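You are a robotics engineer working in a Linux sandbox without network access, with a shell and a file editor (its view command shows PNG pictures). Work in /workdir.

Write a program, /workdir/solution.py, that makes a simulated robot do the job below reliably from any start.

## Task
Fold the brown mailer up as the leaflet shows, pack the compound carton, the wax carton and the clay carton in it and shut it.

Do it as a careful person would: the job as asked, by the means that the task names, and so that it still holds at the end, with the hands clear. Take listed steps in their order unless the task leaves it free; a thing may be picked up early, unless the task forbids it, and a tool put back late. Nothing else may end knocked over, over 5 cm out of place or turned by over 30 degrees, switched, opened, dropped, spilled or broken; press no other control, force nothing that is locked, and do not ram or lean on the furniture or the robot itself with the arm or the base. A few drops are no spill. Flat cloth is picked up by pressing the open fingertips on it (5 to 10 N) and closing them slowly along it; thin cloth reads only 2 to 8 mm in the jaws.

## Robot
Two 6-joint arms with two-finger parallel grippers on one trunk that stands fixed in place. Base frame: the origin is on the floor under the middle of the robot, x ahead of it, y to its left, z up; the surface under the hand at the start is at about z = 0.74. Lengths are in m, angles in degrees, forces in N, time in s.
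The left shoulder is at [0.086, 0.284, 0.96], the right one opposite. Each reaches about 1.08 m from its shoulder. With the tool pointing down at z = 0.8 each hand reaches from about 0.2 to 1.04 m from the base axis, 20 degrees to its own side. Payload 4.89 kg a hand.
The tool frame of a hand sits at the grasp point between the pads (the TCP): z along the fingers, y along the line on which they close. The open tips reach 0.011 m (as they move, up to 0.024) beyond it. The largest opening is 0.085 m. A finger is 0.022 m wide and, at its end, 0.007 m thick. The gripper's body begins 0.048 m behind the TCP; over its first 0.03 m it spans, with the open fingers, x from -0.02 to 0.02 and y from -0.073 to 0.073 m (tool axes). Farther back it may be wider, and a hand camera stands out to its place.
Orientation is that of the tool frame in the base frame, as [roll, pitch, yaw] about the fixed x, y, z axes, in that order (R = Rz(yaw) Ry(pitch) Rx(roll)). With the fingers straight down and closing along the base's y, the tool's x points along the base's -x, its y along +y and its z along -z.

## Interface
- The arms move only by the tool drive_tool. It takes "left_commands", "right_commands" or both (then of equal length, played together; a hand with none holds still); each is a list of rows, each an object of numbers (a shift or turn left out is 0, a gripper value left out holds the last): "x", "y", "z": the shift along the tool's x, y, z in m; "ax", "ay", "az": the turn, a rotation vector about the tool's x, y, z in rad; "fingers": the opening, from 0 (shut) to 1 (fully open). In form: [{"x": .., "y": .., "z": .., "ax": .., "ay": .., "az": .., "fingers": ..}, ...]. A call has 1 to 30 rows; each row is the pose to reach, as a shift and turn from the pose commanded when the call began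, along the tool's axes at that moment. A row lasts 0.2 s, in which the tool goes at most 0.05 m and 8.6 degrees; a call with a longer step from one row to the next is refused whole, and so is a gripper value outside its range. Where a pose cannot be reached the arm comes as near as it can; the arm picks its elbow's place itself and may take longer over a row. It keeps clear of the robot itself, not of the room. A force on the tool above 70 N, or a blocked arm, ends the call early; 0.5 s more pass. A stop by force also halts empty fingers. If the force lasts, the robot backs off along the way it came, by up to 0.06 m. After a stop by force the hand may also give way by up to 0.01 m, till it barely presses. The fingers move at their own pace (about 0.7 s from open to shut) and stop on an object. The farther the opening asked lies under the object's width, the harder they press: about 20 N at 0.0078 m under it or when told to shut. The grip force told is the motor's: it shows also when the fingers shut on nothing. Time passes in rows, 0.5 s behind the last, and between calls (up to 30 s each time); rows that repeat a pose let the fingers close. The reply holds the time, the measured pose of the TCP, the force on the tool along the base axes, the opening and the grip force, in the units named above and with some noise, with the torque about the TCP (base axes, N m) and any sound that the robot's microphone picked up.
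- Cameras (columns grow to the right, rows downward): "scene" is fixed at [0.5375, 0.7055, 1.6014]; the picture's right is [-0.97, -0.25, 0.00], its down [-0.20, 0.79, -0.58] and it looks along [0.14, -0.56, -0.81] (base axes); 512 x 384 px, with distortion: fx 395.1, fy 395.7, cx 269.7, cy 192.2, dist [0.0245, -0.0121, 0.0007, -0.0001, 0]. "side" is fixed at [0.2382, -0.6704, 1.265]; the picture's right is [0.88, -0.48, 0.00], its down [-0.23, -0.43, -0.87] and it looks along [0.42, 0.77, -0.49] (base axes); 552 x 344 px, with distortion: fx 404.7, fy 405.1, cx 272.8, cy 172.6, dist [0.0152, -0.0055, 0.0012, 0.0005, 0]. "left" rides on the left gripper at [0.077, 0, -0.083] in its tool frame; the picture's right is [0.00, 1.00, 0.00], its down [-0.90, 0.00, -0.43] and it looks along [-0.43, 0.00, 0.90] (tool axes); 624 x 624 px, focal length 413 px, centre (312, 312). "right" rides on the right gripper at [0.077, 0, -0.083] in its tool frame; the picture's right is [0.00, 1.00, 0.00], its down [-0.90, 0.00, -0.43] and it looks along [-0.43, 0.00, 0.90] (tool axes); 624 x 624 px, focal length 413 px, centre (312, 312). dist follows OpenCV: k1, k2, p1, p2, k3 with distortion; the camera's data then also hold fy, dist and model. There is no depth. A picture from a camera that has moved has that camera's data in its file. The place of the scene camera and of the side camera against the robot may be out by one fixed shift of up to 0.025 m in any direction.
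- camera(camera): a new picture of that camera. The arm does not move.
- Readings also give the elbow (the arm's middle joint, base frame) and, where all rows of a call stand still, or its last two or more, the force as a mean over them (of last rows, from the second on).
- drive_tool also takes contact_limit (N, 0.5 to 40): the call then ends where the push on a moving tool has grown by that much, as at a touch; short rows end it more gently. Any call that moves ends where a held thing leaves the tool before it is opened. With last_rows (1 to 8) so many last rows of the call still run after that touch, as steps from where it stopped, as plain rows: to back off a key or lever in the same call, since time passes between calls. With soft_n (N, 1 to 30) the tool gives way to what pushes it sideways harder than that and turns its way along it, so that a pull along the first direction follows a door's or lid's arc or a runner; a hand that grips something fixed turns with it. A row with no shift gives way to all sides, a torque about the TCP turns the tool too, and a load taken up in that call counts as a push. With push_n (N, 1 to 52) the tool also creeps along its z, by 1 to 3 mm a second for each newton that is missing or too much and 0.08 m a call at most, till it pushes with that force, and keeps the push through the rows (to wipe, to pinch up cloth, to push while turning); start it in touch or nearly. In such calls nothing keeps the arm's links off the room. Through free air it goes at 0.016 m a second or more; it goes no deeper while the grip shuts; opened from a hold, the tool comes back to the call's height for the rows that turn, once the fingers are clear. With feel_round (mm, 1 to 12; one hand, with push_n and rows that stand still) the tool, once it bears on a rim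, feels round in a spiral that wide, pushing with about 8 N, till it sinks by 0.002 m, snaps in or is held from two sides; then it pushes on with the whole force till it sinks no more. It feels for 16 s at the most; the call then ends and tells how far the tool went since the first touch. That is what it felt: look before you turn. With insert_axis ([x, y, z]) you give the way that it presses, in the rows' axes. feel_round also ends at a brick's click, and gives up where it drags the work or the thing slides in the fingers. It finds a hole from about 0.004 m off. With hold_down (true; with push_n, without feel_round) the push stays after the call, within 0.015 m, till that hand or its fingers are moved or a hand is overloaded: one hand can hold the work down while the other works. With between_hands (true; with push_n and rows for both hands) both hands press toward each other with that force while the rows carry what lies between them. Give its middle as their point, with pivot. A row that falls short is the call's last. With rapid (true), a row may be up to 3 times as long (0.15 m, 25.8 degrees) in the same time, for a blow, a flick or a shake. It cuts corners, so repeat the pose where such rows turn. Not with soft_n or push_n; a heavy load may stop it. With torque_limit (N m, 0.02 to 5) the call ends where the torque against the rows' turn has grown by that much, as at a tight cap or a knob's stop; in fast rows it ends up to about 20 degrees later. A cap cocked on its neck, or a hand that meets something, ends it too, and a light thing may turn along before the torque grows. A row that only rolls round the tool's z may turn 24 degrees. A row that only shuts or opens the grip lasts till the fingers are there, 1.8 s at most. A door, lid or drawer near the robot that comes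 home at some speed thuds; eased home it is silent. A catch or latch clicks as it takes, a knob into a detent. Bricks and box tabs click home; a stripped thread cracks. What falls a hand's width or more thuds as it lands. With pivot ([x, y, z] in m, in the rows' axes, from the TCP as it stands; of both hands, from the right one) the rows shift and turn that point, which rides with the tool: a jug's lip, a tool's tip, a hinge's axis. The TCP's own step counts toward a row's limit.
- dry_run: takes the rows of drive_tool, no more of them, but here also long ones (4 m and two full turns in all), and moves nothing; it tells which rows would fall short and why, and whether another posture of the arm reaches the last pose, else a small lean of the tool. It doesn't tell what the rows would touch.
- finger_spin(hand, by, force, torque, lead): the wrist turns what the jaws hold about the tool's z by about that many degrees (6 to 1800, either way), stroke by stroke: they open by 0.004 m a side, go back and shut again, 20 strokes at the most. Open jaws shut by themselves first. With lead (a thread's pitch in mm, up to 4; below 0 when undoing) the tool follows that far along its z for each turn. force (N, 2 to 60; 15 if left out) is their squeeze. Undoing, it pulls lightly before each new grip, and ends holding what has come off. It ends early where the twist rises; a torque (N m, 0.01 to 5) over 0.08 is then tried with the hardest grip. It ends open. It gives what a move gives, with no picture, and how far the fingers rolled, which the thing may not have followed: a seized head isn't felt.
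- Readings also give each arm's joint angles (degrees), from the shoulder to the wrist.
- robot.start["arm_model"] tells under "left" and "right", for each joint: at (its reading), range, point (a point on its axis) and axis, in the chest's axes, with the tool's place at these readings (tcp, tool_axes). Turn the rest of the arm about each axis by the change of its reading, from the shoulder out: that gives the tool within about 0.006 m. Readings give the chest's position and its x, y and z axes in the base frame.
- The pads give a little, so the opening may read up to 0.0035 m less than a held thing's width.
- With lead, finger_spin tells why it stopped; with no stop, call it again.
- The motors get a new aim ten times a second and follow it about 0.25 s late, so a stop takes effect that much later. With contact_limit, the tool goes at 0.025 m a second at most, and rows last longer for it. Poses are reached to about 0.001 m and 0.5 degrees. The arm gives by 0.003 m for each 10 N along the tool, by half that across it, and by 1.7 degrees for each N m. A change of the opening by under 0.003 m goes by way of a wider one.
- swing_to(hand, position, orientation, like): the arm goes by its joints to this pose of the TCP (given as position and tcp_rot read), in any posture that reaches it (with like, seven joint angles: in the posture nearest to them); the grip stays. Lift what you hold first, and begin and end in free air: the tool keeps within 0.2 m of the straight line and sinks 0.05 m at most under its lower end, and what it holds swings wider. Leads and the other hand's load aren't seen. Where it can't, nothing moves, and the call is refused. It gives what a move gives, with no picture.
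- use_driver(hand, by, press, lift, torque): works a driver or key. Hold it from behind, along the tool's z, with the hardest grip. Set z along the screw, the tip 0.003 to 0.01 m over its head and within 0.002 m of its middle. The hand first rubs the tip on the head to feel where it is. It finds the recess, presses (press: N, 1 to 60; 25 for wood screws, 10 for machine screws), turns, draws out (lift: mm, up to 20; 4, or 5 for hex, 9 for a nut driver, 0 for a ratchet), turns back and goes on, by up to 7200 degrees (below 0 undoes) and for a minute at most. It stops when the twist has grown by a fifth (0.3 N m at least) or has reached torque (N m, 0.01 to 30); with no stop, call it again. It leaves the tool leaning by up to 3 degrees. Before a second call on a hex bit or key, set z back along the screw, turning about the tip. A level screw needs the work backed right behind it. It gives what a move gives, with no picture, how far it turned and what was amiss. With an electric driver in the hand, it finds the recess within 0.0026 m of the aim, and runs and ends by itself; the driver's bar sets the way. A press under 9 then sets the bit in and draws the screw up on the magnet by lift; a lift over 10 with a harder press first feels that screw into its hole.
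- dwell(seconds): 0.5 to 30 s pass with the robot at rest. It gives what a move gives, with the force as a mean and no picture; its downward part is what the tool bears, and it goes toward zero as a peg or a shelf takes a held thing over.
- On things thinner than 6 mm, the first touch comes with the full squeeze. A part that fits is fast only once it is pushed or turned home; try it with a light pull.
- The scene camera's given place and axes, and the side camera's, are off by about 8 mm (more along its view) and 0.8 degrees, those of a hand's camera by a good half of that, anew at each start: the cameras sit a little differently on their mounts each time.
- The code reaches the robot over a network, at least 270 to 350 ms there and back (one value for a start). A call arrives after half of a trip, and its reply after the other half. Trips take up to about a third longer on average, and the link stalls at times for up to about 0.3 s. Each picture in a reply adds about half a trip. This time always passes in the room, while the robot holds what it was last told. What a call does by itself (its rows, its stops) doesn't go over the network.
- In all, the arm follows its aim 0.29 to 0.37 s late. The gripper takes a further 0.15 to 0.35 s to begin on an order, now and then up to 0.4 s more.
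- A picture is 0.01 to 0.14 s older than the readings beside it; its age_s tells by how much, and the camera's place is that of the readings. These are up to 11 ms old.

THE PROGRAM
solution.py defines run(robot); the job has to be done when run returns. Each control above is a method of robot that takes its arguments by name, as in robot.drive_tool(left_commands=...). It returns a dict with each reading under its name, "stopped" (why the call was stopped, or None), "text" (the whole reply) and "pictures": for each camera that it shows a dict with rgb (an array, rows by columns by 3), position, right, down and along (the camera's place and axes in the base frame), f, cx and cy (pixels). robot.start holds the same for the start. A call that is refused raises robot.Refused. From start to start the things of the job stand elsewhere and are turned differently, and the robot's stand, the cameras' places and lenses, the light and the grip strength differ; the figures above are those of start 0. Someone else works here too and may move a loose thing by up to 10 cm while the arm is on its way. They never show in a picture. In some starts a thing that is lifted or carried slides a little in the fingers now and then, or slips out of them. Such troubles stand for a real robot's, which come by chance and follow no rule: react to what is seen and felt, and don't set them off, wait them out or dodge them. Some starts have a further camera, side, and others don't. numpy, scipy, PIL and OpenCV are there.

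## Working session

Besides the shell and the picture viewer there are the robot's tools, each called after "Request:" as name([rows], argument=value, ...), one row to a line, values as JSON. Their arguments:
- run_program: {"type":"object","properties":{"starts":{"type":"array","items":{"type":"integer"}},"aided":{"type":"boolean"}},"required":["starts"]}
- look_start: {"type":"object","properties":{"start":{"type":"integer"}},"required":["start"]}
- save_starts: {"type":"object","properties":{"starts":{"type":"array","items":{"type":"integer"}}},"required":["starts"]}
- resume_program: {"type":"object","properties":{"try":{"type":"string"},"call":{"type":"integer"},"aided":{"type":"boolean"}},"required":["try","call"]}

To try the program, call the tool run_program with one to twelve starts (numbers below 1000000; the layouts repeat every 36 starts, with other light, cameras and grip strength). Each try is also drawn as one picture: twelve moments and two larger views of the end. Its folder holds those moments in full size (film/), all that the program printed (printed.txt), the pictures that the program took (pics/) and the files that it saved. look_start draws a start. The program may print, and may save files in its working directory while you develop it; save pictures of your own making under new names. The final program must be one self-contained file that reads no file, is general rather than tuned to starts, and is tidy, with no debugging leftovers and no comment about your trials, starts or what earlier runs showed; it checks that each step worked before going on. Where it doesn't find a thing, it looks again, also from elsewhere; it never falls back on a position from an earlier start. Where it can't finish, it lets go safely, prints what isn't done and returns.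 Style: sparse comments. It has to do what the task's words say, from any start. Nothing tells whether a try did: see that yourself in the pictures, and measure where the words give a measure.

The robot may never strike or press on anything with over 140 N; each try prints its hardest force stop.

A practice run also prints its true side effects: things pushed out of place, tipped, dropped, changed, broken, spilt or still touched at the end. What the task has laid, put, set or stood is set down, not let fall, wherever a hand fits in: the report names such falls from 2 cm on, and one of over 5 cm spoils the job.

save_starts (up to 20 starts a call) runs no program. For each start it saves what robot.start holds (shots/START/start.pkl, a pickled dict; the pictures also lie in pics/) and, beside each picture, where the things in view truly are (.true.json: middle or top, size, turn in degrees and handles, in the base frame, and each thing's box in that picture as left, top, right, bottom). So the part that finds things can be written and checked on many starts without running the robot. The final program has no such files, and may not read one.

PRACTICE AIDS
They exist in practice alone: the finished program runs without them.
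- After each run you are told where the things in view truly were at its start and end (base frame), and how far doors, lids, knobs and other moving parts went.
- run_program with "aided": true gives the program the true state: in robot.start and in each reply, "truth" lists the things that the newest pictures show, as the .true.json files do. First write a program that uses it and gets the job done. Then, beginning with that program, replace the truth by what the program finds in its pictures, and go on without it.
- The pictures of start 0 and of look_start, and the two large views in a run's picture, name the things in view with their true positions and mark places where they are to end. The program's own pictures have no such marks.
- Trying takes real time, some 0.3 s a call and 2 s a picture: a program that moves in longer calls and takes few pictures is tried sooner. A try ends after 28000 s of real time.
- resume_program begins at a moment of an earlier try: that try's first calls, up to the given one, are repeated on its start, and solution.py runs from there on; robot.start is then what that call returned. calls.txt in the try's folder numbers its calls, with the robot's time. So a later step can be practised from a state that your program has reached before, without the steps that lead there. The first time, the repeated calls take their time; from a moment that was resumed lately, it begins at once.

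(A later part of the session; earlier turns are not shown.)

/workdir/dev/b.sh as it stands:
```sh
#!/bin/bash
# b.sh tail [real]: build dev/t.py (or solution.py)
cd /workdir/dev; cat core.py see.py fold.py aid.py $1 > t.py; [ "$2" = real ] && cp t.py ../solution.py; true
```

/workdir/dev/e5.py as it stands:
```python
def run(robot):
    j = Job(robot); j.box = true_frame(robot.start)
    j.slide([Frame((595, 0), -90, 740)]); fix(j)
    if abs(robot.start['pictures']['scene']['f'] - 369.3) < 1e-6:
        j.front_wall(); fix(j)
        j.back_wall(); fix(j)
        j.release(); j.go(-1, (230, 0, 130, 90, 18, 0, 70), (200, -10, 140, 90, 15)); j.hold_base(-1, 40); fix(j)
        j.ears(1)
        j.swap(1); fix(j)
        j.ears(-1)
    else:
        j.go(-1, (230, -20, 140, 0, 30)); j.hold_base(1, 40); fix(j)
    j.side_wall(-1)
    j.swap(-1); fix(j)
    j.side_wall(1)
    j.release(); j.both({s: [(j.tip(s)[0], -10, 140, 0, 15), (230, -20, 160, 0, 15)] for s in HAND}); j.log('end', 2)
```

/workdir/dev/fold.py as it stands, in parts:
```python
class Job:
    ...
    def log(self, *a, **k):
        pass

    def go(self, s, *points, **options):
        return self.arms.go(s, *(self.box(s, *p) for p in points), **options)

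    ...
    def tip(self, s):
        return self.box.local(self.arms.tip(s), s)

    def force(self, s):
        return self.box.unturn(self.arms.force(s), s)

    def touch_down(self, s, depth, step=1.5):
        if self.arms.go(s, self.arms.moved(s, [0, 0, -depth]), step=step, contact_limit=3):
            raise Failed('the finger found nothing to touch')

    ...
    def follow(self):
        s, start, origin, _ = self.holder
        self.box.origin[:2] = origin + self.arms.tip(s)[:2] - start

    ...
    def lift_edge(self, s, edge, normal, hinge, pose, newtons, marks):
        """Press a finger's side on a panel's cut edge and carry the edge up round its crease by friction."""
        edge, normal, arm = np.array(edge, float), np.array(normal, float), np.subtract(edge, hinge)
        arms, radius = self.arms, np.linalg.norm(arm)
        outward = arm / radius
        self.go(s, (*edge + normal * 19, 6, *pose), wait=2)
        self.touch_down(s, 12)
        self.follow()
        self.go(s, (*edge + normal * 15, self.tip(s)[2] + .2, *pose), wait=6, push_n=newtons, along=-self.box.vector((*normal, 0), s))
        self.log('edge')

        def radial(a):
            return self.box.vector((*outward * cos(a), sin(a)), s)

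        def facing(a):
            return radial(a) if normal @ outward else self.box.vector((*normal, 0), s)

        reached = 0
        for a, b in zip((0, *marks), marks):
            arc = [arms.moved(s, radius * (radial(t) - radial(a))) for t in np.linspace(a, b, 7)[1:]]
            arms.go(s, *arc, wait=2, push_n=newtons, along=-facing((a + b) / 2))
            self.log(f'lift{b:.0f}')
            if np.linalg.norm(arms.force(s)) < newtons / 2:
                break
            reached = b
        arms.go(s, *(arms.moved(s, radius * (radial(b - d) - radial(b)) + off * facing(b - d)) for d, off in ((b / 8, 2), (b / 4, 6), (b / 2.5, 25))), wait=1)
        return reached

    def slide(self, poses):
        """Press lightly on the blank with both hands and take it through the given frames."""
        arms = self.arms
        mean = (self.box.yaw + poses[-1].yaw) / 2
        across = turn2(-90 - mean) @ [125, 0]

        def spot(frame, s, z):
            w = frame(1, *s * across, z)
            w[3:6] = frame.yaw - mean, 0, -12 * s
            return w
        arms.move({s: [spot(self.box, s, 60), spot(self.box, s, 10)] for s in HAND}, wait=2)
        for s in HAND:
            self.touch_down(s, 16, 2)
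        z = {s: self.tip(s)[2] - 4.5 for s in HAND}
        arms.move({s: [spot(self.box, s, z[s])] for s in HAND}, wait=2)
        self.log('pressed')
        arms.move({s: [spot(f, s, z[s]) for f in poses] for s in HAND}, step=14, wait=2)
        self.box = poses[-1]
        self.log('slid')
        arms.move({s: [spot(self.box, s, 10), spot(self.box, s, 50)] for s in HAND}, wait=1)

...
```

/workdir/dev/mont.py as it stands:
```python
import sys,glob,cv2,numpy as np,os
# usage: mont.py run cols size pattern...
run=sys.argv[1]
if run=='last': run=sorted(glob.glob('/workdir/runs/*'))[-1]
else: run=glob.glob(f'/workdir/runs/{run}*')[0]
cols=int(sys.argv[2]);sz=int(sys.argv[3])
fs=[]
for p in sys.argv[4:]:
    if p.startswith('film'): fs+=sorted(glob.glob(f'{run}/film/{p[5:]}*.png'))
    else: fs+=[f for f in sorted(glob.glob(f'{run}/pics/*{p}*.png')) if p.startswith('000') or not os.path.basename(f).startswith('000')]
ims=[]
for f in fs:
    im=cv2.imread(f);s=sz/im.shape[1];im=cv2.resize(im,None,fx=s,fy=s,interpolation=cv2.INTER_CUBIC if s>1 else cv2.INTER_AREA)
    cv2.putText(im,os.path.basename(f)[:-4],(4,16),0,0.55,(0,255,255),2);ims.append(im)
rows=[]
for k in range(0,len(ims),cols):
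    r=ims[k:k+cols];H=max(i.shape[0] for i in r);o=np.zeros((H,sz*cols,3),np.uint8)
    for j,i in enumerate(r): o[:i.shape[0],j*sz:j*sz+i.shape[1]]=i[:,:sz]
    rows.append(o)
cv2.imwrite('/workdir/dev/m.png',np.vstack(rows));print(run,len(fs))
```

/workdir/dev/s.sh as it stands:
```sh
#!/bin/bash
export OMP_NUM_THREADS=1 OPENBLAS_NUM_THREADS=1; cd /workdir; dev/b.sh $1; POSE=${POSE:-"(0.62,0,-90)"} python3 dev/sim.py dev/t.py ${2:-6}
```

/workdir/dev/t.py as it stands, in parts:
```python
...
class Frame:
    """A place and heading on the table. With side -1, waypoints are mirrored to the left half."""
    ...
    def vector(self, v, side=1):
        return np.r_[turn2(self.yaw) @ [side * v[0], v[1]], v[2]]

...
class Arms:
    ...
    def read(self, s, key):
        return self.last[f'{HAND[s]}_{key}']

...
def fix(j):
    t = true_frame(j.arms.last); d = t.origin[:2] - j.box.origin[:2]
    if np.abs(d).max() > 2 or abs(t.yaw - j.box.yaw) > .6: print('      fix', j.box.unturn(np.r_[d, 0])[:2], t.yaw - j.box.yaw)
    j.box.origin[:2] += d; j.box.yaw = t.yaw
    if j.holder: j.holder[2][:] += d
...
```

Request:
run_program(starts=[6,42], aided=true)

```text
start 6: the program crashed; ended at 25 s after 11 calls; force stops 0; side effects: parcel is still touched; picture: runs/010_start6/film.png
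truly, at the start (base frame, m): brown mailer middle [0.666, 0.009, 0.741], turned -92.0 degrees; compound carton middle [0.612, 0.415, 0.749], turned 87.0 degrees; brown mailer inside top [0.67, 0.009, 0.743], turned -92.0 degrees; wax carton middle [0.636, -0.318, 0.748], turned -4.0 degrees; clay carton middle [0.819, -0.308, 0.748], turned -60.0 degrees; brown mailer left inner wall middle [0.673, 0.236, 0.741], turned to 0.0 degrees (shut 90.0, open 0.0); brown mailer left wall top middle [0.671, 0.196, 0.741], turned to 0.0 degrees (shut 90.0, open 0.0); brown mailer right inner wall middle [0.659, -0.218, 0.741], turned to 0.0 degrees (shut 90.0, open 0.0); brown mailer left outer wall middle [0.67, 0.155, 0.741], turned to 0.0 degrees (shut 90.0, open 0.0); brown mailer right wall top middle [0.66, -0.178, 0.741], turned to 0.0 degrees (shut 90.0, open 0.0); brown mailer left back ear middle [0.775, 0.142, 0.741], turned to 0.0 degrees (shut 90.0, open 0.0); brown mailer right outer wall middle [0.662, -0.137, 0.741], turned to 0.0 degrees (shut 90.0, open 0.0); brown mailer left front ear middle [0.565, 0.148, 0.741], turned to -0.0 degrees (shut 90.0, open 0.0); brown mailer right front ear middle [0.557, -0.124, 0.741], turned to -0.0 degrees (shut 90.0, open 0.0); brown mailer left lid wing middle [0.882, 0.128, 0.741], turned to 0.0 degrees (shut 90.0, open 0.0); brown mailer right back ear middle [0.767, -0.13, 0.741], turned to 0.0 degrees (shut 90.0, open 0.0)
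truly, at the end (base frame, m): brown mailer middle [0.614, 0.003, 0.741], turned -90.0 degrees; compound carton middle [0.612, 0.415, 0.749], turned 87.0 degrees; brown mailer inside top [0.618, 0.003, 0.743], turned -90.0 degrees; wax carton middle [0.636, -0.318, 0.748], turned -4.0 degrees; clay carton middle [0.819, -0.308, 0.748], turned -60.0 degrees; brown mailer back wall middle [0.72, 0.002, 0.741], turned to 0.0 degrees (shut 90.0, open 0.0); brown mailer front wall middle [0.507, 0.003, 0.742], turned to 0.1 degrees (shut 90.0, open 0.0); brown mailer right front ear middle [0.508, -0.133, 0.742], turned to 0.0 degrees (shut 90.0, open 0.0); brown mailer left back ear middle [0.72, 0.139, 0.742], turned to 0.0 degrees (shut 90.0, open 0.0); brown mailer right back ear middle [0.718, -0.134, 0.741], turned to 0.0 degrees (shut 90.0, open 0.0); brown mailer left outer wall middle [0.614, 0.149, 0.742], turned to 0.0 degrees (shut 90.0, open 0.0); brown mailer right outer wall middle [0.613, -0.143, 0.742], turned to 0.0 degrees (shut 90.0, open 0.0); brown mailer lid middle [0.825, 0.002, 0.742], turned to -0.0 degrees (shut 90.0, open 0.0); brown mailer left front ear middle [0.509, 0.14, 0.742], turned to 0.0 degrees (shut 90.0, open 0.0); brown mailer left wall top middle [0.615, 0.19, 0.742], turned to 0.3 degrees (shut 90.0, open 0.0); brown mailer right wall top middle [0.613, -0.184, 0.742], turned to 0.3 degrees (shut 90.0, open 0.0)
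truly, parts that move: brown mailer left inner wall turns from 90 (shut) to 0 (open) degrees: 0 at the start, 0 to 0 on the way, 0 at the end; brown mailer left wall top turns from 90 (shut) to 0 (open) degrees: 0 at the start, 0 to 0.3 on the way, 0.3 at the end; brown mailer right inner wall turns from 90 (shut) to 0 (open) degrees: 0 at the start, 0 to 0 on the way, 0 at the end; brown mailer left outer wall turns from 90 (shut) to 0 (open) degrees: 0 at the start, 0 to 0 on the way, 0 at the end; brown mailer right wall top turns from 90 (shut) to 0 (open) degrees: 0 at the start, 0 to 0.3 on the way, 0.3 at the end; brown mailer left back ear turns from 90 (shut) to 0 (open) degrees: 0 at the start, 0 to 0 on the way, 0 at the end; brown mailer right outer wall turns from 90 (shut) to 0 (open) degrees: 0 at the start, 0 to 0 on the way, 0 at the end; brown mailer left front ear turns from 90 (shut) to 0 (open) degrees: -0 at the start, -0 to -0 on the way, 0 at the end
    9 pressed  l(-125 -1 3.9) f(0.4 -0.1 8.7) r(125 3 3.6) f(0.7 -2.7 8.8) |  | off [0. 0.] 0
   11 slid     l(-126 -0 3.7) f(-1.4 3.6 7.3) r(126 4 3.7) f(1.0 0.9 7.5) |  | off [-3. 19.] 0
      fix [-3. 19.] 0.0
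   20 hold     l(11 45 4.0) f(5.8 -1.3 44.6) r(39 -164 30.3) f(0.0 0.2 -0.1) |  | off [0. 0.] 0
Traceback (most recent call last):
  File "solution.py", line 414, in run
    j.front_wall(); fix(j)
    ~~~~~~~~~~~~^^
  File "solution.py", line 262, in front_wall
    self.lift_edge(1, (40, -144), (0, -1), (40, -69), (0,), 11, (20, 40, 60, 80))
    ~~~~~~~~~~~~~~^^^^^^^^^^^^^^^^^^^^^^^^^^^^^^^^^^^^^^^^^^^^^^^^^^^^^^^^^^^^^^^
  File "solution.py", line 408, in aided_lift
    self.follow(); fix(self); return f(self, *a)
                                     ~^^^^^^^^^^
  File "solution.py", line 215, in lift_edge
    self.touch_down(s, 12)
    ~~~~~~~~~~~~~~~^^^^^^^
  File "solution.py", line 184, in touch_down
    raise Failed('the finger found nothing to touch')
<run_path>.Failed: the finger found nothing to touch

start 42: the program crashed; ended at 64 s after 27 calls; force stops 0; side effects: parcel is still touched; picture: runs/010_start42/film.png
truly, at the start (base frame, m): brown mailer middle [0.666, 0.009, 0.741], turned -92.0 degrees; compound carton middle [0.612, 0.414, 0.749], turned 87.0 degrees; brown mailer inside top [0.67, 0.009, 0.743], turned -92.0 degrees; wax carton middle [0.636, -0.318, 0.748], turned -4.0 degrees; clay carton middle [0.819, -0.309, 0.748], turned -60.0 degrees; brown mailer right inner wall middle [0.659, -0.218, 0.741], turned to 0.0 degrees (shut 90.0, open 0.0); brown mailer right wall top middle [0.66, -0.178, 0.741], turned to 0.0 degrees (shut 90.0, open 0.0); brown mailer left front ear middle [0.565, 0.148, 0.741], turned to -0.0 degrees (shut 90.0, open 0.0); brown mailer left wall top middle [0.671, 0.196, 0.741], turned to 0.0 degrees (shut 90.0, open 0.0); brown mailer left inner wall middle [0.673, 0.236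, 0.741], turned to 0.0 degrees (shut 90.0, open 0.0); brown mailer left outer wall middle [0.67, 0.155, 0.741], turned to 0.0 degrees (shut 90.0, open 0.0); brown mailer right outer wall middle [0.662, -0.137, 0.741], turned to 0.0 degrees (shut 90.0, open 0.0); brown mailer right front ear middle [0.557, -0.124, 0.741], turned to -0.0 degrees (shut 90.0, open 0.0); brown mailer right back ear middle [0.767, -0.13, 0.741], turned to 0.0 degrees (shut 90.0, open 0.0); brown mailer left back ear middle [0.775, 0.142, 0.741], turned to 0.0 degrees (shut 90.0, open 0.0); brown mailer front wall middle [0.56, 0.012, 0.741], turned to 0.0 degrees (shut 90.0, open 0.0)
truly, at the end (base frame, m): brown mailer middle [0.614, 0.002, 0.741], turned -91.0 degrees; compound carton middle [0.612, 0.414, 0.749], turned 87.0 degrees; brown mailer inside top [0.618, 0.002, 0.743], turned -91.0 degrees; wax carton middle [0.636, -0.318, 0.748], turned -4.0 degrees; clay carton middle [0.819, -0.309, 0.748], turned -60.0 degrees; brown mailer left inner wall middle [0.617, 0.227, 0.755], turned to 16.7 degrees (shut 90.0, open 0.0); brown mailer right outer wall middle [0.612, -0.144, 0.741], turned to 0.0 degrees (shut 90.0, open 0.0); brown mailer left wall top middle [0.617, 0.189, 0.742], turned to 3.1 degrees (shut 90.0, open 0.0); brown mailer front wall middle [0.508, 0.003, 0.742], turned to 0.1 degrees (shut 90.0, open 0.0); brown mailer back wall middle [0.721, 0.001, 0.741], turned to 0.0 degrees (shut 90.0, open 0.0); brown mailer right front ear middle [0.507, -0.133, 0.742], turned to 0.0 degrees (shut 90.0, open 0.0); brown mailer right wall top middle [0.612, -0.185, 0.742], turned to 0.3 degrees (shut 90.0, open 0.0); brown mailer right back ear middle [0.717, -0.136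, 0.742], turned to 0.0 degrees (shut 90.0, open 0.0); brown mailer left outer wall middle [0.616, 0.148, 0.742], turned to 0.0 degrees (shut 90.0, open 0.0); brown mailer right inner wall middle [0.611, -0.225, 0.742], turned to -0.1 degrees (shut 90.0, open 0.0); brown mailer left back ear middle [0.721, 0.137, 0.742], turned to 0.0 degrees (shut 90.0, open 0.0)
truly, parts that move: brown mailer right inner wall turns from 90 (shut) to 0 (open) degrees: 0 at the start, -0.1 to 0 on the way, -0.1 at the end; brown mailer right wall top turns from 90 (shut) to 0 (open) degrees: 0 at the start, 0 to 0.3 on the way, 0.3 at the end; brown mailer left front ear turns from 90 (shut) to 0 (open) degrees: -0 at the start, -0 to -0 on the way, 0 at the end; brown mailer left wall top turns from 90 (shut) to 0 (open) degrees: 0 at the start, 0 to 15.5 on the way, 3.1 at the end; brown mailer left inner wall turns from 90 (shut) to 0 (open) degrees: 0 at the start, 0 to 39.4 on the way, 16.7 at the end; brown mailer left outer wall turns from 90 (shut) to 0 (open) degrees: 0 at the start, 0 to 5.1 on the way, 0 at the end; brown mailer right outer wall turns from 90 (shut) to 0 (open) degrees: 0 at the start, 0 to 0 on the way, 0 at the end; brown mailer right front ear turns from 90 (shut) to 0 (open) degrees: -0 at the start, -0 to -0 on the way, 0 at the end
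    9 pressed  l(-124 -2 3.7) f(4.7 -1.3 9.0) r(124 3 3.9) f(-1.0 -3.0 7.2) |  | off [0. 0.] 0
   11 slid     l(-125 0 3.8) f(-1.8 4.2 9.1) r(125 4 3.7) f(1.1 2.8 12.4) |  | off [-3. 20.] -1
      fix [-3. 19.] -1.0
   25 hold     l(-231 -23 141.1) f(-0.0 0.3 -0.1) r(45 -6 5.8) f(-4.3 -1.4 40.2) |  | off [0. 0.] 0
   35 edge     l(-274 -0 0.7) f(-5.2 -0.6 0.9) |  | off [-0. -0.] 0
   38 lift25   l(-267 -0 34.4) f(-6.7 0.8 1.4) | lT13 lI13 | off [1. 0.] 0
   41 lift50   l(-244 -0 60.6) f(-3.3 -0.6 1.9) | lT16 lI39 | off [1. 0.] 0
   49 edge     l(-270 0 1.6) f(-4.4 -0.9 1.4) | lT3 lI17 | off [ 0. -0.] 0
   51 lift25   l(-256 0 33.5) f(-1.6 0.2 0.7) | lO5 lT9 lI28 | off [ 0. -0.] 0
   59 edge     l(-269 -0 2.0) f(-3.7 -1.0 1.4) | lO0 lT3 lI18 | off [-0.  0.] 0
   62 lift25   l(-255 0 33.2) f(-2.0 0.3 0.4) | lO5 lT9 lI28 | off [-0.  0.] 0
Traceback (most recent call last):
  File "solution.py", line 422, in run
    j.side_wall(-1)
    ~~~~~~~~~~~^^^^
  File "solution.py", line 338, in side_wall
    raise Failed('side')
<run_path>.Failed: side
```

```bash
cd /workdir/dev; python3 - <<'E'
s=open('fold.py').read()
a=s.index("        self.go(s, (*edge + normal * 19, 6, *pose), wait=2)"); b=s.index("        self.log('edge')")
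s=s[:a]+'''        self.go(s, (*edge - normal * 14, 9, *pose), wait=2)
        self.touch_down(s, 12)
        self.follow()
        z = self.tip(s)[2]
        self.go(s, (*edge - normal * 14, z + 3, *pose), (*edge + normal * 20, z + 3, *pose), (*edge + normal * 20, z - 2.5, *pose), wait=2)
        self.go(s, (*edge + normal * 15, z - 2.9, *pose), wait=6, push_n=newtons, along=-self.box.vector((*normal, 0), s))
'''+s[b:]
s=s.replace("if np.linalg.norm(arms.force(s)) < newtons / 2:","if np.linalg.norm(arms.tip(s) - arc[-1][:3]) > 7:")
s=s.replace("def slide(self, poses):","def slide(self, poses, depth=9, step=14, **kw):").replace("self.tip(s)[2] - 4.5 for","self.tip(s)[2] - depth for").replace("step=14, wait=2)\n        self.box = poses[-1]","step=step, wait=2, **kw)\n        self.box = poses[-1]")
open('fold.py','w').write(s)
s=open('e5.py').read()
s=s.replace("Frame((595, 0), -90, 740)]); fix(j)","Frame((615, 0), -90, 740)]); fix(j)")
s=s.replace("    else:\n","""    else:
        j.slide([Frame((665, 0), -90, 740)], 4.5, 4); fix(j)
        try: j.slide([Frame((615, 0), -90, 740)], 4.5, 14, push_n=15, along=[0, 0, -1]); fix(j)
        except Exception as e: print(e)
        j.slide([Frame((615, 0), a, 740) for a in range(-90, -131, -5)], 9, 14); fix(j)
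        j.slide([Frame((615, 0), a, 740) for a in np.linspace(j.box.yaw, -90, 8)], 14, 14); fix(j)
""")
open('e5.py','w').write(s)
E
./s.sh e5.py | cut -c1-200 | grep 'lift\|edge\|robot\|Err\|click'; ./b.sh e5.py real
```

```text
   18 edge     r(40 -155 0.1) f(0.5 -10.6 0.2) |  | off [0. 0.] 0  T r:frontwall=2
   19 lift20   r(40 -150 25.4) f(0.7 -10.8 -0.5) | F19 | off [0. 1.] 0  T r:frontwall=3
   21 lift40   r(40 -136 49.3) f(1.1 -10.2 3.9) | F40 | off [0. 1.] 0  T r:frontwall=3
   23 lift60   r(40 -115 66.9) f(1.0 -7.8 7.7) | F60 | off [0. 1.] 0  T r:frontwall=3
   25 lift80   r(40 -88 75.5) f(0.7 -4.1 10.1) | F81 | off [0. 2.] 0  T r:frontwall=3
   26 lifted   r(40 -142 72.6) f(0.0 0.0 0.0) | F40 | off [0. 2.] 0  T r:frontwall=3
   51 edge     r(100 296 0.1) f(5.0 0.4 0.1) |  | off [0. 0.] 0  T r:tuckflap=3
   53 lift14   r(99 289 54.7) f(4.8 0.1 -1.1) | B9 Lid7 Tk1 | off [0. 0.] 1  T r:tuckflap=3 r*:tuckflap=1
   55 lift30   r(97 266 113.1) f(4.9 0.3 -1.6) | B23 Lid10 | off [-1.  0.] 1  T r:tuckflap=3 r*:tuckflap=1
   57 lift50   r(97 215 173.6) f(5.2 0.6 -1.5) | B45 Lid9 | off [-1.  0.] 1  T r:tuckflap=3 r*:tuckflap=1
   58 lifted   r(119 266 113.5) f(0.0 0.0 -0.0) | B15 Lid-1 Tk0 | off [-1.  0.] 1  T r:tuckflap=2 r*:tuckflap=0
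  150 edge     l(-274 -0 0.1) f(-7.7 -0.0 0.1) |  | off [-0. -0.] 0  T l:leftinnerwall=4
  152 lift25   l(-269 0 33.8) f(-8.0 -0.1 1.4) | lO4 lT9 lI9 | off [ 1. -0.] 0  T l:leftinnerwall=3
  154 lift50   l(-246 0 60.5) f(-6.6 -0.4 4.1) | lO0 lT23 lI28 | off [ 1. -0.] 0  T l:leftinnerwall=2
  156 lift75   l(-214 1 74.9) f(-3.4 -0.5 7.0) | lT16 lI62 | off [ 1. -0.] 0  T l:leftinnerwall=2
  157 lifted   l(-266 0 70.1) f(0.0 0.0 0.0) | lT6 lI29 | off [ 1. -0.] 0  T l:leftinnerwall=2
  175 pinch    l(-105 -10 28.0) f(-1.0 0.3 -3.0) | F85 B85 lT88 lI92 | off [ 1. -0.] 0 sound=click  T l:leftouterwall=12 l:leftinnerwall=10
  195 edge     r(273 0 -0.0) f(7.6 0.0 0.1) |  | off [-1.  0.] 0  T r:rightinnerwall=4
  197 lift25   r(268 0 33.7) f(7.9 -0.0 1.3) | rO4 rT9 rI9 | off [-1.  0.] 0  T r:rightinnerwall=4
  199 lift50   r(244 0 59.4) f(5.7 -0.1 3.1) | rO0 rT30 rI23 | off [-2.  0.] 0  T r:rightinnerwall=4
  201 lift75   r(211 1 72.2) f(3.5 -0.3 7.0) | rT60 rI20 | off [-2.  0.] 0  T r:rightinnerwall=4 r*:rightinnerwall=3
  202 lifted   r(263 0 67.5) f(0.0 0.0 -0.0) | rT27 rI5 | off [-2.  0.] 0  T r*:rightinnerwall=2 r:rightinnerwall=2
  220 pinch    r(104 -10 29.0) f(-0.6 0.0 0.2) | rT91 rI90 | off [-1.  0.] 0 sound=click  T r:rightouterwall=11 r:rightinnerwall=12
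robot 227s, real 19s, calls 112, fmax 50
```

```bash
cd /workdir/dev; cat >> aid.py <<'E'

def guarded(f):
    def g(robot):
        try: f(robot)
        except Exception as e:
            import traceback; print('EXC', repr(e)[:300], [t.name for t in traceback.extract_tb(e.__traceback__)][2:])
    return g
E
echo 'run = guarded(run)' >> e5.py; ./b.sh e5.py real
```

```text
(no output)
```

Request:
run_program(starts=[6,42], aided=true)

```text
start 6: the program ran to its end; ended at 72 s after 30 calls; force stops 0; side effects: parcel is still touched; picture: runs/011_start6/film.png
truly, at the start (base frame, m): brown mailer middle [0.666, 0.009, 0.741], turned -92.0 degrees; compound carton middle [0.612, 0.415, 0.749], turned 87.0 degrees; brown mailer inside top [0.67, 0.009, 0.743], turned -92.0 degrees; wax carton middle [0.636, -0.318, 0.748], turned -4.0 degrees; clay carton middle [0.819, -0.308, 0.748], turned -60.0 degrees; brown mailer left inner wall middle [0.673, 0.236, 0.741], turned to 0.0 degrees (shut 90.0, open 0.0); brown mailer left wall top middle [0.671, 0.196, 0.741], turned to 0.0 degrees (shut 90.0, open 0.0); brown mailer right inner wall middle [0.659, -0.218, 0.741], turned to 0.0 degrees (shut 90.0, open 0.0); brown mailer left outer wall middle [0.67, 0.155, 0.741], turned to 0.0 degrees (shut 90.0, open 0.0); brown mailer right wall top middle [0.66, -0.178, 0.741], turned to 0.0 degrees (shut 90.0, open 0.0); brown mailer left back ear middle [0.775, 0.142, 0.741], turned to 0.0 degrees (shut 90.0, open 0.0); brown mailer right outer wall middle [0.662, -0.137, 0.741], turned to 0.0 degrees (shut 90.0, open 0.0); brown mailer left front ear middle [0.565, 0.148, 0.741], turned to -0.0 degrees (shut 90.0, open 0.0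); brown mailer right front ear middle [0.557, -0.124, 0.741], turned to -0.0 degrees (shut 90.0, open 0.0); brown mailer left lid wing middle [0.882, 0.128, 0.741], turned to 0.0 degrees (shut 90.0, open 0.0); brown mailer right back ear middle [0.767, -0.13, 0.741], turned to 0.0 degrees (shut 90.0, open 0.0)
truly, at the end (base frame, m): brown mailer middle [0.627, 0.003, 0.741], turned -90.0 degrees; compound carton middle [0.612, 0.415, 0.749], turned 87.0 degrees; brown mailer inside top [0.631, 0.003, 0.743], turned -90.0 degrees; wax carton middle [0.636, -0.318, 0.748], turned -4.0 degrees; clay carton middle [0.819, -0.308, 0.748], turned -60.0 degrees; brown mailer front wall middle [0.552, 0.003, 0.778], turned to 81.5 degrees (shut 90.0, open 0.0); brown mailer tuck flap middle [0.939, 0.001, 0.742], turned to 0.0 degrees (shut 90.0, open 0.0); brown mailer right lid wing middle [0.838, -0.124, 0.742], turned to 0.0 degrees (shut 90.0, open 0.0); brown mailer back wall middle [0.733, 0.002, 0.741], turned to 0.0 degrees (shut 90.0, open 0.0); brown mailer lid middle [0.838, 0.002, 0.742], turned to -0.0 degrees (shut 90.0, open 0.0); brown mailer left outer wall middle [0.627, 0.149, 0.741], turned to 0.0 degrees (shut 90.0, open 0.0); brown mailer left front ear middle [0.547, 0.139, 0.776], turned to -10.2 degrees (shut 90.0, open 0.0); brown mailer right outer wall middle [0.626, -0.143, 0.741], turned to 0.0 degrees (shut 90.0, open 0.0); brown mailer right front ear middle [0.546, -0.133, 0.776], turned to -10.2 degrees (shut 90.0, open 0.0); brown mailer left back ear middle [0.733, 0.139, 0.742], turned to 0.1 degrees (shut 90.0, open 0.0); brown mailer left wall top middle [0.628, 0.19, 0.742], turned to 0.6 degrees (shut 90.0, open 0.0)
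truly, parts that move: brown mailer left inner wall turns from 90 (shut) to 0 (open) degrees: 0 at the start, 0 to 0 on the way, -0 at the end; brown mailer left wall top turns from 90 (shut) to 0 (open) degrees: 0 at the start, 0 to 0.7 on the way, 0.6 at the end; brown mailer right inner wall turns from 90 (shut) to 0 (open) degrees: 0 at the start, 0 to 0 on the way, 0 at the end; brown mailer left outer wall turns from 90 (shut) to 0 (open) degrees: 0 at the start, 0 to 0 on the way, 0 at the end; brown mailer right wall top turns from 90 (shut) to 0 (open) degrees: 0 at the start, 0 to 0.8 on the way, 0.8 at the end; brown mailer left back ear turns from 90 (shut) to 0 (open) degrees: 0 at the start, 0 to 0.1 on the way, 0.1 at the end; brown mailer right outer wall turns from 90 (shut) to 0 (open) degrees: 0 at the start, 0 to 0 on the way, 0 at the end; brown mailer left front ear turns from 90 (shut) to 0 (open) degrees: -0 at the start, -27.9 to 0.1 on the way, -10.2 at the end
    9 pressed  l(-125 -1 3.4) f(-1.3 -4.2 17.7) r(125 2 3.5) f(1.2 -4.2 16.9) |  | off [-1. -0.] 0
   11 slid     l(-127 3 3.5) f(-3.5 7.5 15.9) r(126 5 3.4) f(1.3 2.3 16.2) | lT1 rT1 | off [-3. 13.] -1
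      fix [-3. 11.] 0.0
   20 hold     l(10 46 4.1) f(2.1 -3.4 45.0) r(40 -164 30.6) f(-0.1 0.0 -0.0) |  | off [-0.  0.] 0
   29 edge     r(40 -155 1.0) f(0.8 -8.8 3.7) |  | off [-0. -0.] 0
   31 lift20   r(40 -151 24.7) f(-0.0 -11.3 -1.0) | F18 | off [-0.  1.] 0
   34 lift40   r(41 -138 49.1) f(1.0 -9.8 3.2) | F40 | off [-0.  1.] 0
   36 lift60   r(40 -116 67.2) f(2.5 -6.9 5.9) | F62 | off [-0.  1.] 0
   39 lift80   r(41 -89 75.9) f(2.3 -4.2 7.5) | F83 | off [-0.  1.] 0
   41 lifted   r(40 -141 72.8) f(-0.1 -0.6 0.0) | F41 | off [-0.  1.] 0
   47 f135     r(41 -35 51.2) f(-0.1 -3.0 0.7) | F131 | off [-0.  1.] 0
   49 f145     r(41 -28 44.2) f(0.1 -5.5 2.9) | F139 lfe-7 rfe-7 | off [-0.  1.] 0
   51 f155     r(40 -21 36.5) f(2.0 -10.6 7.4) | F147 lfe-28 rfe-28 | off [-0.  1.] 0
   54 done     r(51 -120 71.8) f(1.0 0.5 0.3) | F82 lfe-10 rfe-10 | off [-0.  1.] 0
EXC Failed('an arm fell short: time_s: 72.0\nleft_position: [0.6177, 0.0146, 0.7544]\nleft_tcp_rot: [-179.4, 15.9, 179.9]\nleft_wrist_force: [7.2, 1.5, 49.1]\nleft_still pressing with: 50\nleft_ft_torque: [-0.1, 0.33, -0.11]\nleft_finger_gap: 0.0867\nleft_finger_force: 24.2\nleft_joint angles: [27.2, 42 ['back_wall', 'aided_lift', 'lift_edge', 'go', 'go', 'move']

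start 42: the program ran to its end; ended at 201 s after 84 calls; force stops 0; side effects: none; picture: runs/011_start42/film.png
truly, at the start (base frame, m): brown mailer middle [0.666, 0.009, 0.741], turned -92.0 degrees; compound carton middle [0.612, 0.414, 0.749], turned 87.0 degrees; brown mailer inside top [0.67, 0.009, 0.743], turned -92.0 degrees; wax carton middle [0.636, -0.318, 0.748], turned -4.0 degrees; clay carton middle [0.819, -0.309, 0.748], turned -60.0 degrees; brown mailer right inner wall middle [0.659, -0.218, 0.741], turned to 0.0 degrees (shut 90.0, open 0.0); brown mailer right wall top middle [0.66, -0.178, 0.741], turned to 0.0 degrees (shut 90.0, open 0.0); brown mailer left front ear middle [0.565, 0.148, 0.741], turned to -0.0 degrees (shut 90.0, open 0.0); brown mailer left wall top middle [0.671, 0.196, 0.741], turned to 0.0 degrees (shut 90.0, open 0.0); brown mailer left inner wall middle [0.673, 0.236, 0.741], turned to 0.0 degrees (shut 90.0, open 0.0); brown mailer left outer wall middle [0.67, 0.155, 0.741], turned to 0.0 degrees (shut 90.0, open 0.0); brown mailer right outer wall middle [0.662, -0.137, 0.741], turned to 0.0 degrees (shut 90.0, open 0.0); brown mailer right front ear middle [0.557, -0.124, 0.741], turned to -0.0 degrees (shut 90.0, open 0.0); brown mailer right back ear middle [0.767, -0.13, 0.741], turned to 0.0 degrees (shut 90.0, open 0.0); brown mailer left back ear middle [0.775, 0.142, 0.741], turned to 0.0 degrees (shut 90.0, open 0.0); brown mailer front wall middle [0.56, 0.012, 0.741], turned to 0.0 degrees (shut 90.0, open 0.0)
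truly, at the end (base frame, m): brown mailer middle [0.617, 0.001, 0.741], turned -95.0 degrees; compound carton middle [0.612, 0.414, 0.749], turned 87.0 degrees; brown mailer inside top [0.621, 0.0, 0.743], turned -95.0 degrees; wax carton middle [0.636, -0.319, 0.748], turned -3.0 degrees; clay carton middle [0.819, -0.309, 0.748], turned -60.0 degrees; brown mailer left wall top middle [0.632, 0.158, 0.802], turned to 11.1 degrees (shut 90.0, open 0.0); brown mailer right wall top middle [0.603, -0.153, 0.805], turned to 11.7 degrees (shut 90.0, open 0.0); brown mailer left inner wall middle [0.629, 0.127, 0.821], turned to 92.3 degrees (shut 90.0, open 0.0); brown mailer right inner wall middle [0.606, -0.121, 0.822], turned to 92.8 degrees (shut 90.0, open 0.0); brown mailer left outer wall middle [0.63, 0.133, 0.77], turned to 49.9 degrees (shut 90.0, open 0.0); brown mailer right outer wall middle [0.605, -0.13, 0.772], turned to 53.1 degrees (shut 90.0, open 0.0); brown mailer left front ear middle [0.525, 0.146, 0.742], turned to 0.1 degrees (shut 90.0, open 0.0); brown mailer right front ear middle [0.5, -0.125, 0.742], turned to 0.1 degrees (shut 90.0, open 0.0); brown mailer right back ear middle [0.709, -0.145, 0.742], turned to 0.1 degrees (shut 90.0, open 0.0); brown mailer left back ear middle [0.735, 0.127, 0.742], turned to 0.1 degrees (shut 90.0, open 0.0); brown mailer front wall middle [0.512, 0.011, 0.742], turned to 0.1 degrees (shut 90.0, open 0.0)
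truly, parts that move: brown mailer right inner wall turns from 90 (shut) to 0 (open) degrees: 0 at the start, -0.1 to 154.5 on the way, 92.8 at the end; brown mailer right wall top turns from 90 (shut) to 0 (open) degrees: 0 at the start, 0 to 25.5 on the way, 11.7 at the end; brown mailer left front ear turns from 90 (shut) to 0 (open) degrees: -0 at the start, -0 to 0.1 on the way, 0.1 at the end; brown mailer left wall top turns from 90 (shut) to 0 (open) degrees: 0 at the start, 0 to 25.5 on the way, 11.1 at the end; brown mailer left inner wall turns from 90 (shut) to 0 (open) degrees: 0 at the start, -0.1 to 154.4 on the way, 92.3 at the end; brown mailer left outer wall turns from 90 (shut) to 0 (open) degrees: 0 at the start, 0 to 97.7 on the way, 49.9 at the end; brown mailer right outer wall turns from 90 (shut) to 0 (open) degrees: 0 at the start, 0 to 97.4 on the way, 53.1 at the end; brown mailer right front ear turns from 90 (shut) to 0 (open) degrees: -0 at the start, -0 to 0.1 on the way, 0.1 at the end
[0. 4.] -6
      fix [0. 3.] -5.0
   72 hold     l(-230 -20 140.7) f(0.0 0.2 0.1) r(47 -3 5.9) f(-5.0 -0.6 39.7) |  | off [ 0. -0.] 0
   86 edge     l(-274 0 0.8) f(-6.3 -0.8 0.8) |  | off [ 0. -0.] 0
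   88 lift25   l(-267 0 34.1) f(-6.5 -0.0 1.4) | lT13 lI13 | off [ 0. -0.] 0
   91 lift50   l(-246 -0 61.5) f(-4.8 -1.7 3.3) | lT15 lI38 | off [-0.  1.] -1
   94 lift75   l(-213 -0 75.5) f(-1.7 -0.5 4.5) | lT13 lI68 | off [-0.  1.] -1
   95 lifted   l(-264 -0 71.3) f(-0.4 1.0 0.0) | lT2 lI33 | off [-0.  1.] -1
  103 o90      l(-143 -9 81.3) f(-1.0 1.0 1.3) | lO61 lT12 lI64 | off [-0.  1.] -1
  106 r45      l(-109 -10 86.7) f(-0.1 0.1 1.0) | lO84 lT10 lI54 | off [-0.  1.] -1
  110 r90      l(-85 -9 60.7) f(0.7 -0.3 2.0) | lO97 lT14 lI77 | off [-0.  1.] -1
  112 r130     l(-87 -10 38.4) f(0.3 0.1 1.8) | lO98 lT12 lI120 | off [-0.  1.] -1
  115 r160     l(-98 -9 30.6) f(-1.3 -0.8 1.4) | lO86 lT10 lI146 | off [-0.  1.] -1
  117 r180     l(-105 -10 28.8) f(-0.1 0.8 0.2) | lO89 lT20 lI154 | off [-0.  1.] -1
  120 pinch    l(-106 -9 29.0) f(-3.6 -1.0 1.5) | lO90 lT26 | off [-0.  1.] -1
  123 open     l(-105 -10 29.4) f(-0.3 0.8 0.6) | lO82 lT16 lI145 | off [-0.  1.] 0
  125 side     l(-104 -10 108.8) f(-0.2 0.4 -0.5) | lO54 lT11 lI92 | off [ 0. -0.] 0
  140 hold     l(-46 -5 5.9) f(4.7 1.2 40.1) r(230 -20 142.0) f(-0.1 -0.0 -0.2) | lO50 | off [-1.  0.] 0
  152 edge     r(274 0 1.0) f(5.0 -0.3 2.1) |  | off [0. 0.] 0
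  155 lift25   r(267 -0 33.8) f(6.7 -0.8 1.4) | rT13 rI12 | off [0. 0.] 0
  158 lift50   r(246 0 61.0) f(4.1 -1.4 2.5) | rT15 rI37 | off [0. 0.] 0
  160 lift75   r(214 0 75.1) f(2.1 -0.2 3.9) | rT13 rI67 | off [0. 0.] 0
  163 lifted   r(266 -0 69.3) f(0.5 0.3 0.3) | rT2 rI32 | off [0. 0.] 0
  171 o90      r(142 -9 82.4) f(1.3 0.2 1.4) | rO62 rT12 rI62 | off [0. 0.] 0
  174 r45      r(107 -9 88.8) f(0.6 0.5 0.6) | rO85 rT10 rI51 | off [0. 0.] 0
  177 r90      r(83 -10 59.6) f(-0.7 1.2 2.5) | rO97 rT14 rI77 | off [0. 0.] 0
  180 r130     r(87 -10 38.2) f(-0.6 0.2 1.9) | rT12 rI120 | off [0. 0.] 0
  182 r160     r(97 -9 30.6) f(0.9 0.5 1.9) | rO88 rT10 rI146 | off [0. 0.] 0
  184 r180     r(104 -9 29.1) f(0.6 1.3 0.2) | rO89 rT20 rI154 | off [0. 0.] 0
  188 pinch    r(106 -9 29.2) f(5.4 -1.1 1.8) | rO91 rT26 | off [-1. -0.] 0
  191 open     r(104 -10 29.4) f(-0.1 0.8 0.5) | rO82 rT17 rI145 | off [-1. -0.] 0
  193 side     r(104 -9 109.1) f(0.3 0.4 -0.8) | rO53 rT12 rI93 | off [-1. -0.] 0
  200 end      l(-230 -19 159.1) f(1.0 0.6 -0.1) |  | off [-0. -1.] 0
```

```bash
cd /workdir; head -22 runs/011_start42/printed.txt | cut -c1-200; tail -3 runs/011_start6/printed.txt | cut -c1-100;  tail -4 runs/011_start6/calls.txt | cut -c1-400; python3 dev/mont.py 011_start42 3 512 scene
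```

```text
    9 pressed  l(-124 -3 3.4) f(4.6 -3.9 17.4) r(124 2 3.4) f(-0.3 -5.2 15.0) |  | off [0. 0.] 0
   11 slid     l(-127 2 3.6) f(-2.9 7.8 16.6) r(125 7 3.4) f(1.9 4.3 20.2) | rT1 | off [-3. 16.] -1
      fix [-3. 13.] 0.0
   20 pressed  l(-125 -1 3.8) f(1.1 -4.2 10.4) r(124 -0 3.7) f(-1.4 -3.6 9.3) |  | off [0. 2.] 0
   24 slid     l(-125 -1 3.7) f(-1.2 -4.3 10.5) r(125 -1 3.8) f(0.0 -3.8 10.9) | rT0 | off [-0. -2.] 0
   33 pressed  l(-125 2 3.7) f(0.4 3.3 6.6) r(125 -1 4.0) f(-0.2 -1.6 7.4) |  | off [0. 0.] 0
   35 slid     l(-127 4 3.8) f(-2.1 5.2 14.2) r(124 3 3.6) f(1.3 4.7 14.1) | rT1 | off [-1. 11.] 0
      fix [0. 8.] 0.0
   45 pressed  l(-118 -43 3.8) f(-4.2 -5.2 18.5) r(117 41 3.8) f(1.9 -5.7 17.0) |  | off [0. 0.] 0
   48 slid     l(-118 -46 3.7) f(2.8 -6.9 18.0) r(117 46 3.8) f(-2.0 5.2 15.7) | rT0 | off [-3.  8.] 14
      fix [-2.2  7.3] 14.0
   57 pressed  l(-122 -30 3.3) f(1.1 -11.7 27.9) r(121 29 3.5) f(2.6 -3.0 25.8) |  | off [0. 0.] 0
   60 slid     l(-123 -22 3.6) f(-4.7 9.8 25.3) r(123 27 3.6) f(3.8 -10.9 28.6) |  | off [0. 4.] -6
      fix [0. 3.] -5.0
   72 hold     l(-230 -20 140.7) f(0.0 0.2 0.1) r(47 -3 5.9) f(-5.0 -0.6 39.7) |  | off [ 0. -0.] 0
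   86 edge     l(-274 0 0.8) f(-6.3 -0.8 0.8) |  | off [ 0. -0.] 0
   88 lift25   l(-267 0 34.1) f(-6.5 -0.0 1.4) | lT13 lI13 | off [ 0. -0.] 0
   91 lift50   l(-246 -0 61.5) f(-4.8 -1.7 3.3) | lT15 lI38 | off [-0.  1.] -1
   94 lift75   l(-213 -0 75.5) f(-1.7 -0.5 4.5) | lT13 lI68 | off [-0.  1.] -1
   95 lifted   l(-264 -0 71.3) f(-0.4 1.0 0.0) | lT2 lI33 | off [-0.  1.] -1
  103 o90      l(-143 -9 81.3) f(-1.0 1.0 1.3) | lO61 lT12 lI64 | off [-0.  1.] -1
  106 r45      l(-109 -10 86.7) f(-0.1 0.1 1.0) | lO84 lT10 lI54 | off [-0.  1.] -1
   51 f155     r(40 -21 36.5) f(2.0 -10.6 7.4) | F147 lfe-28 rfe-28 | off [-0.  1.] 0
   54 done     r(51 -120 71.8) f(1.0 0.5 0.3) | F82 lfe-10 rfe-10 | off [-0.  1.] 0
EXC Failed('an arm fell short: time_s: 72.0\nleft_position: [0.6177, 0.0146, 0.7544]\nleft_tcp_rot: 
27 67.0 s drive_tool
28 68.3 s drive_tool
29 70.8 s drive_tool
30 72.0 s drive_tool
/workdir/runs/011_start42 7
```

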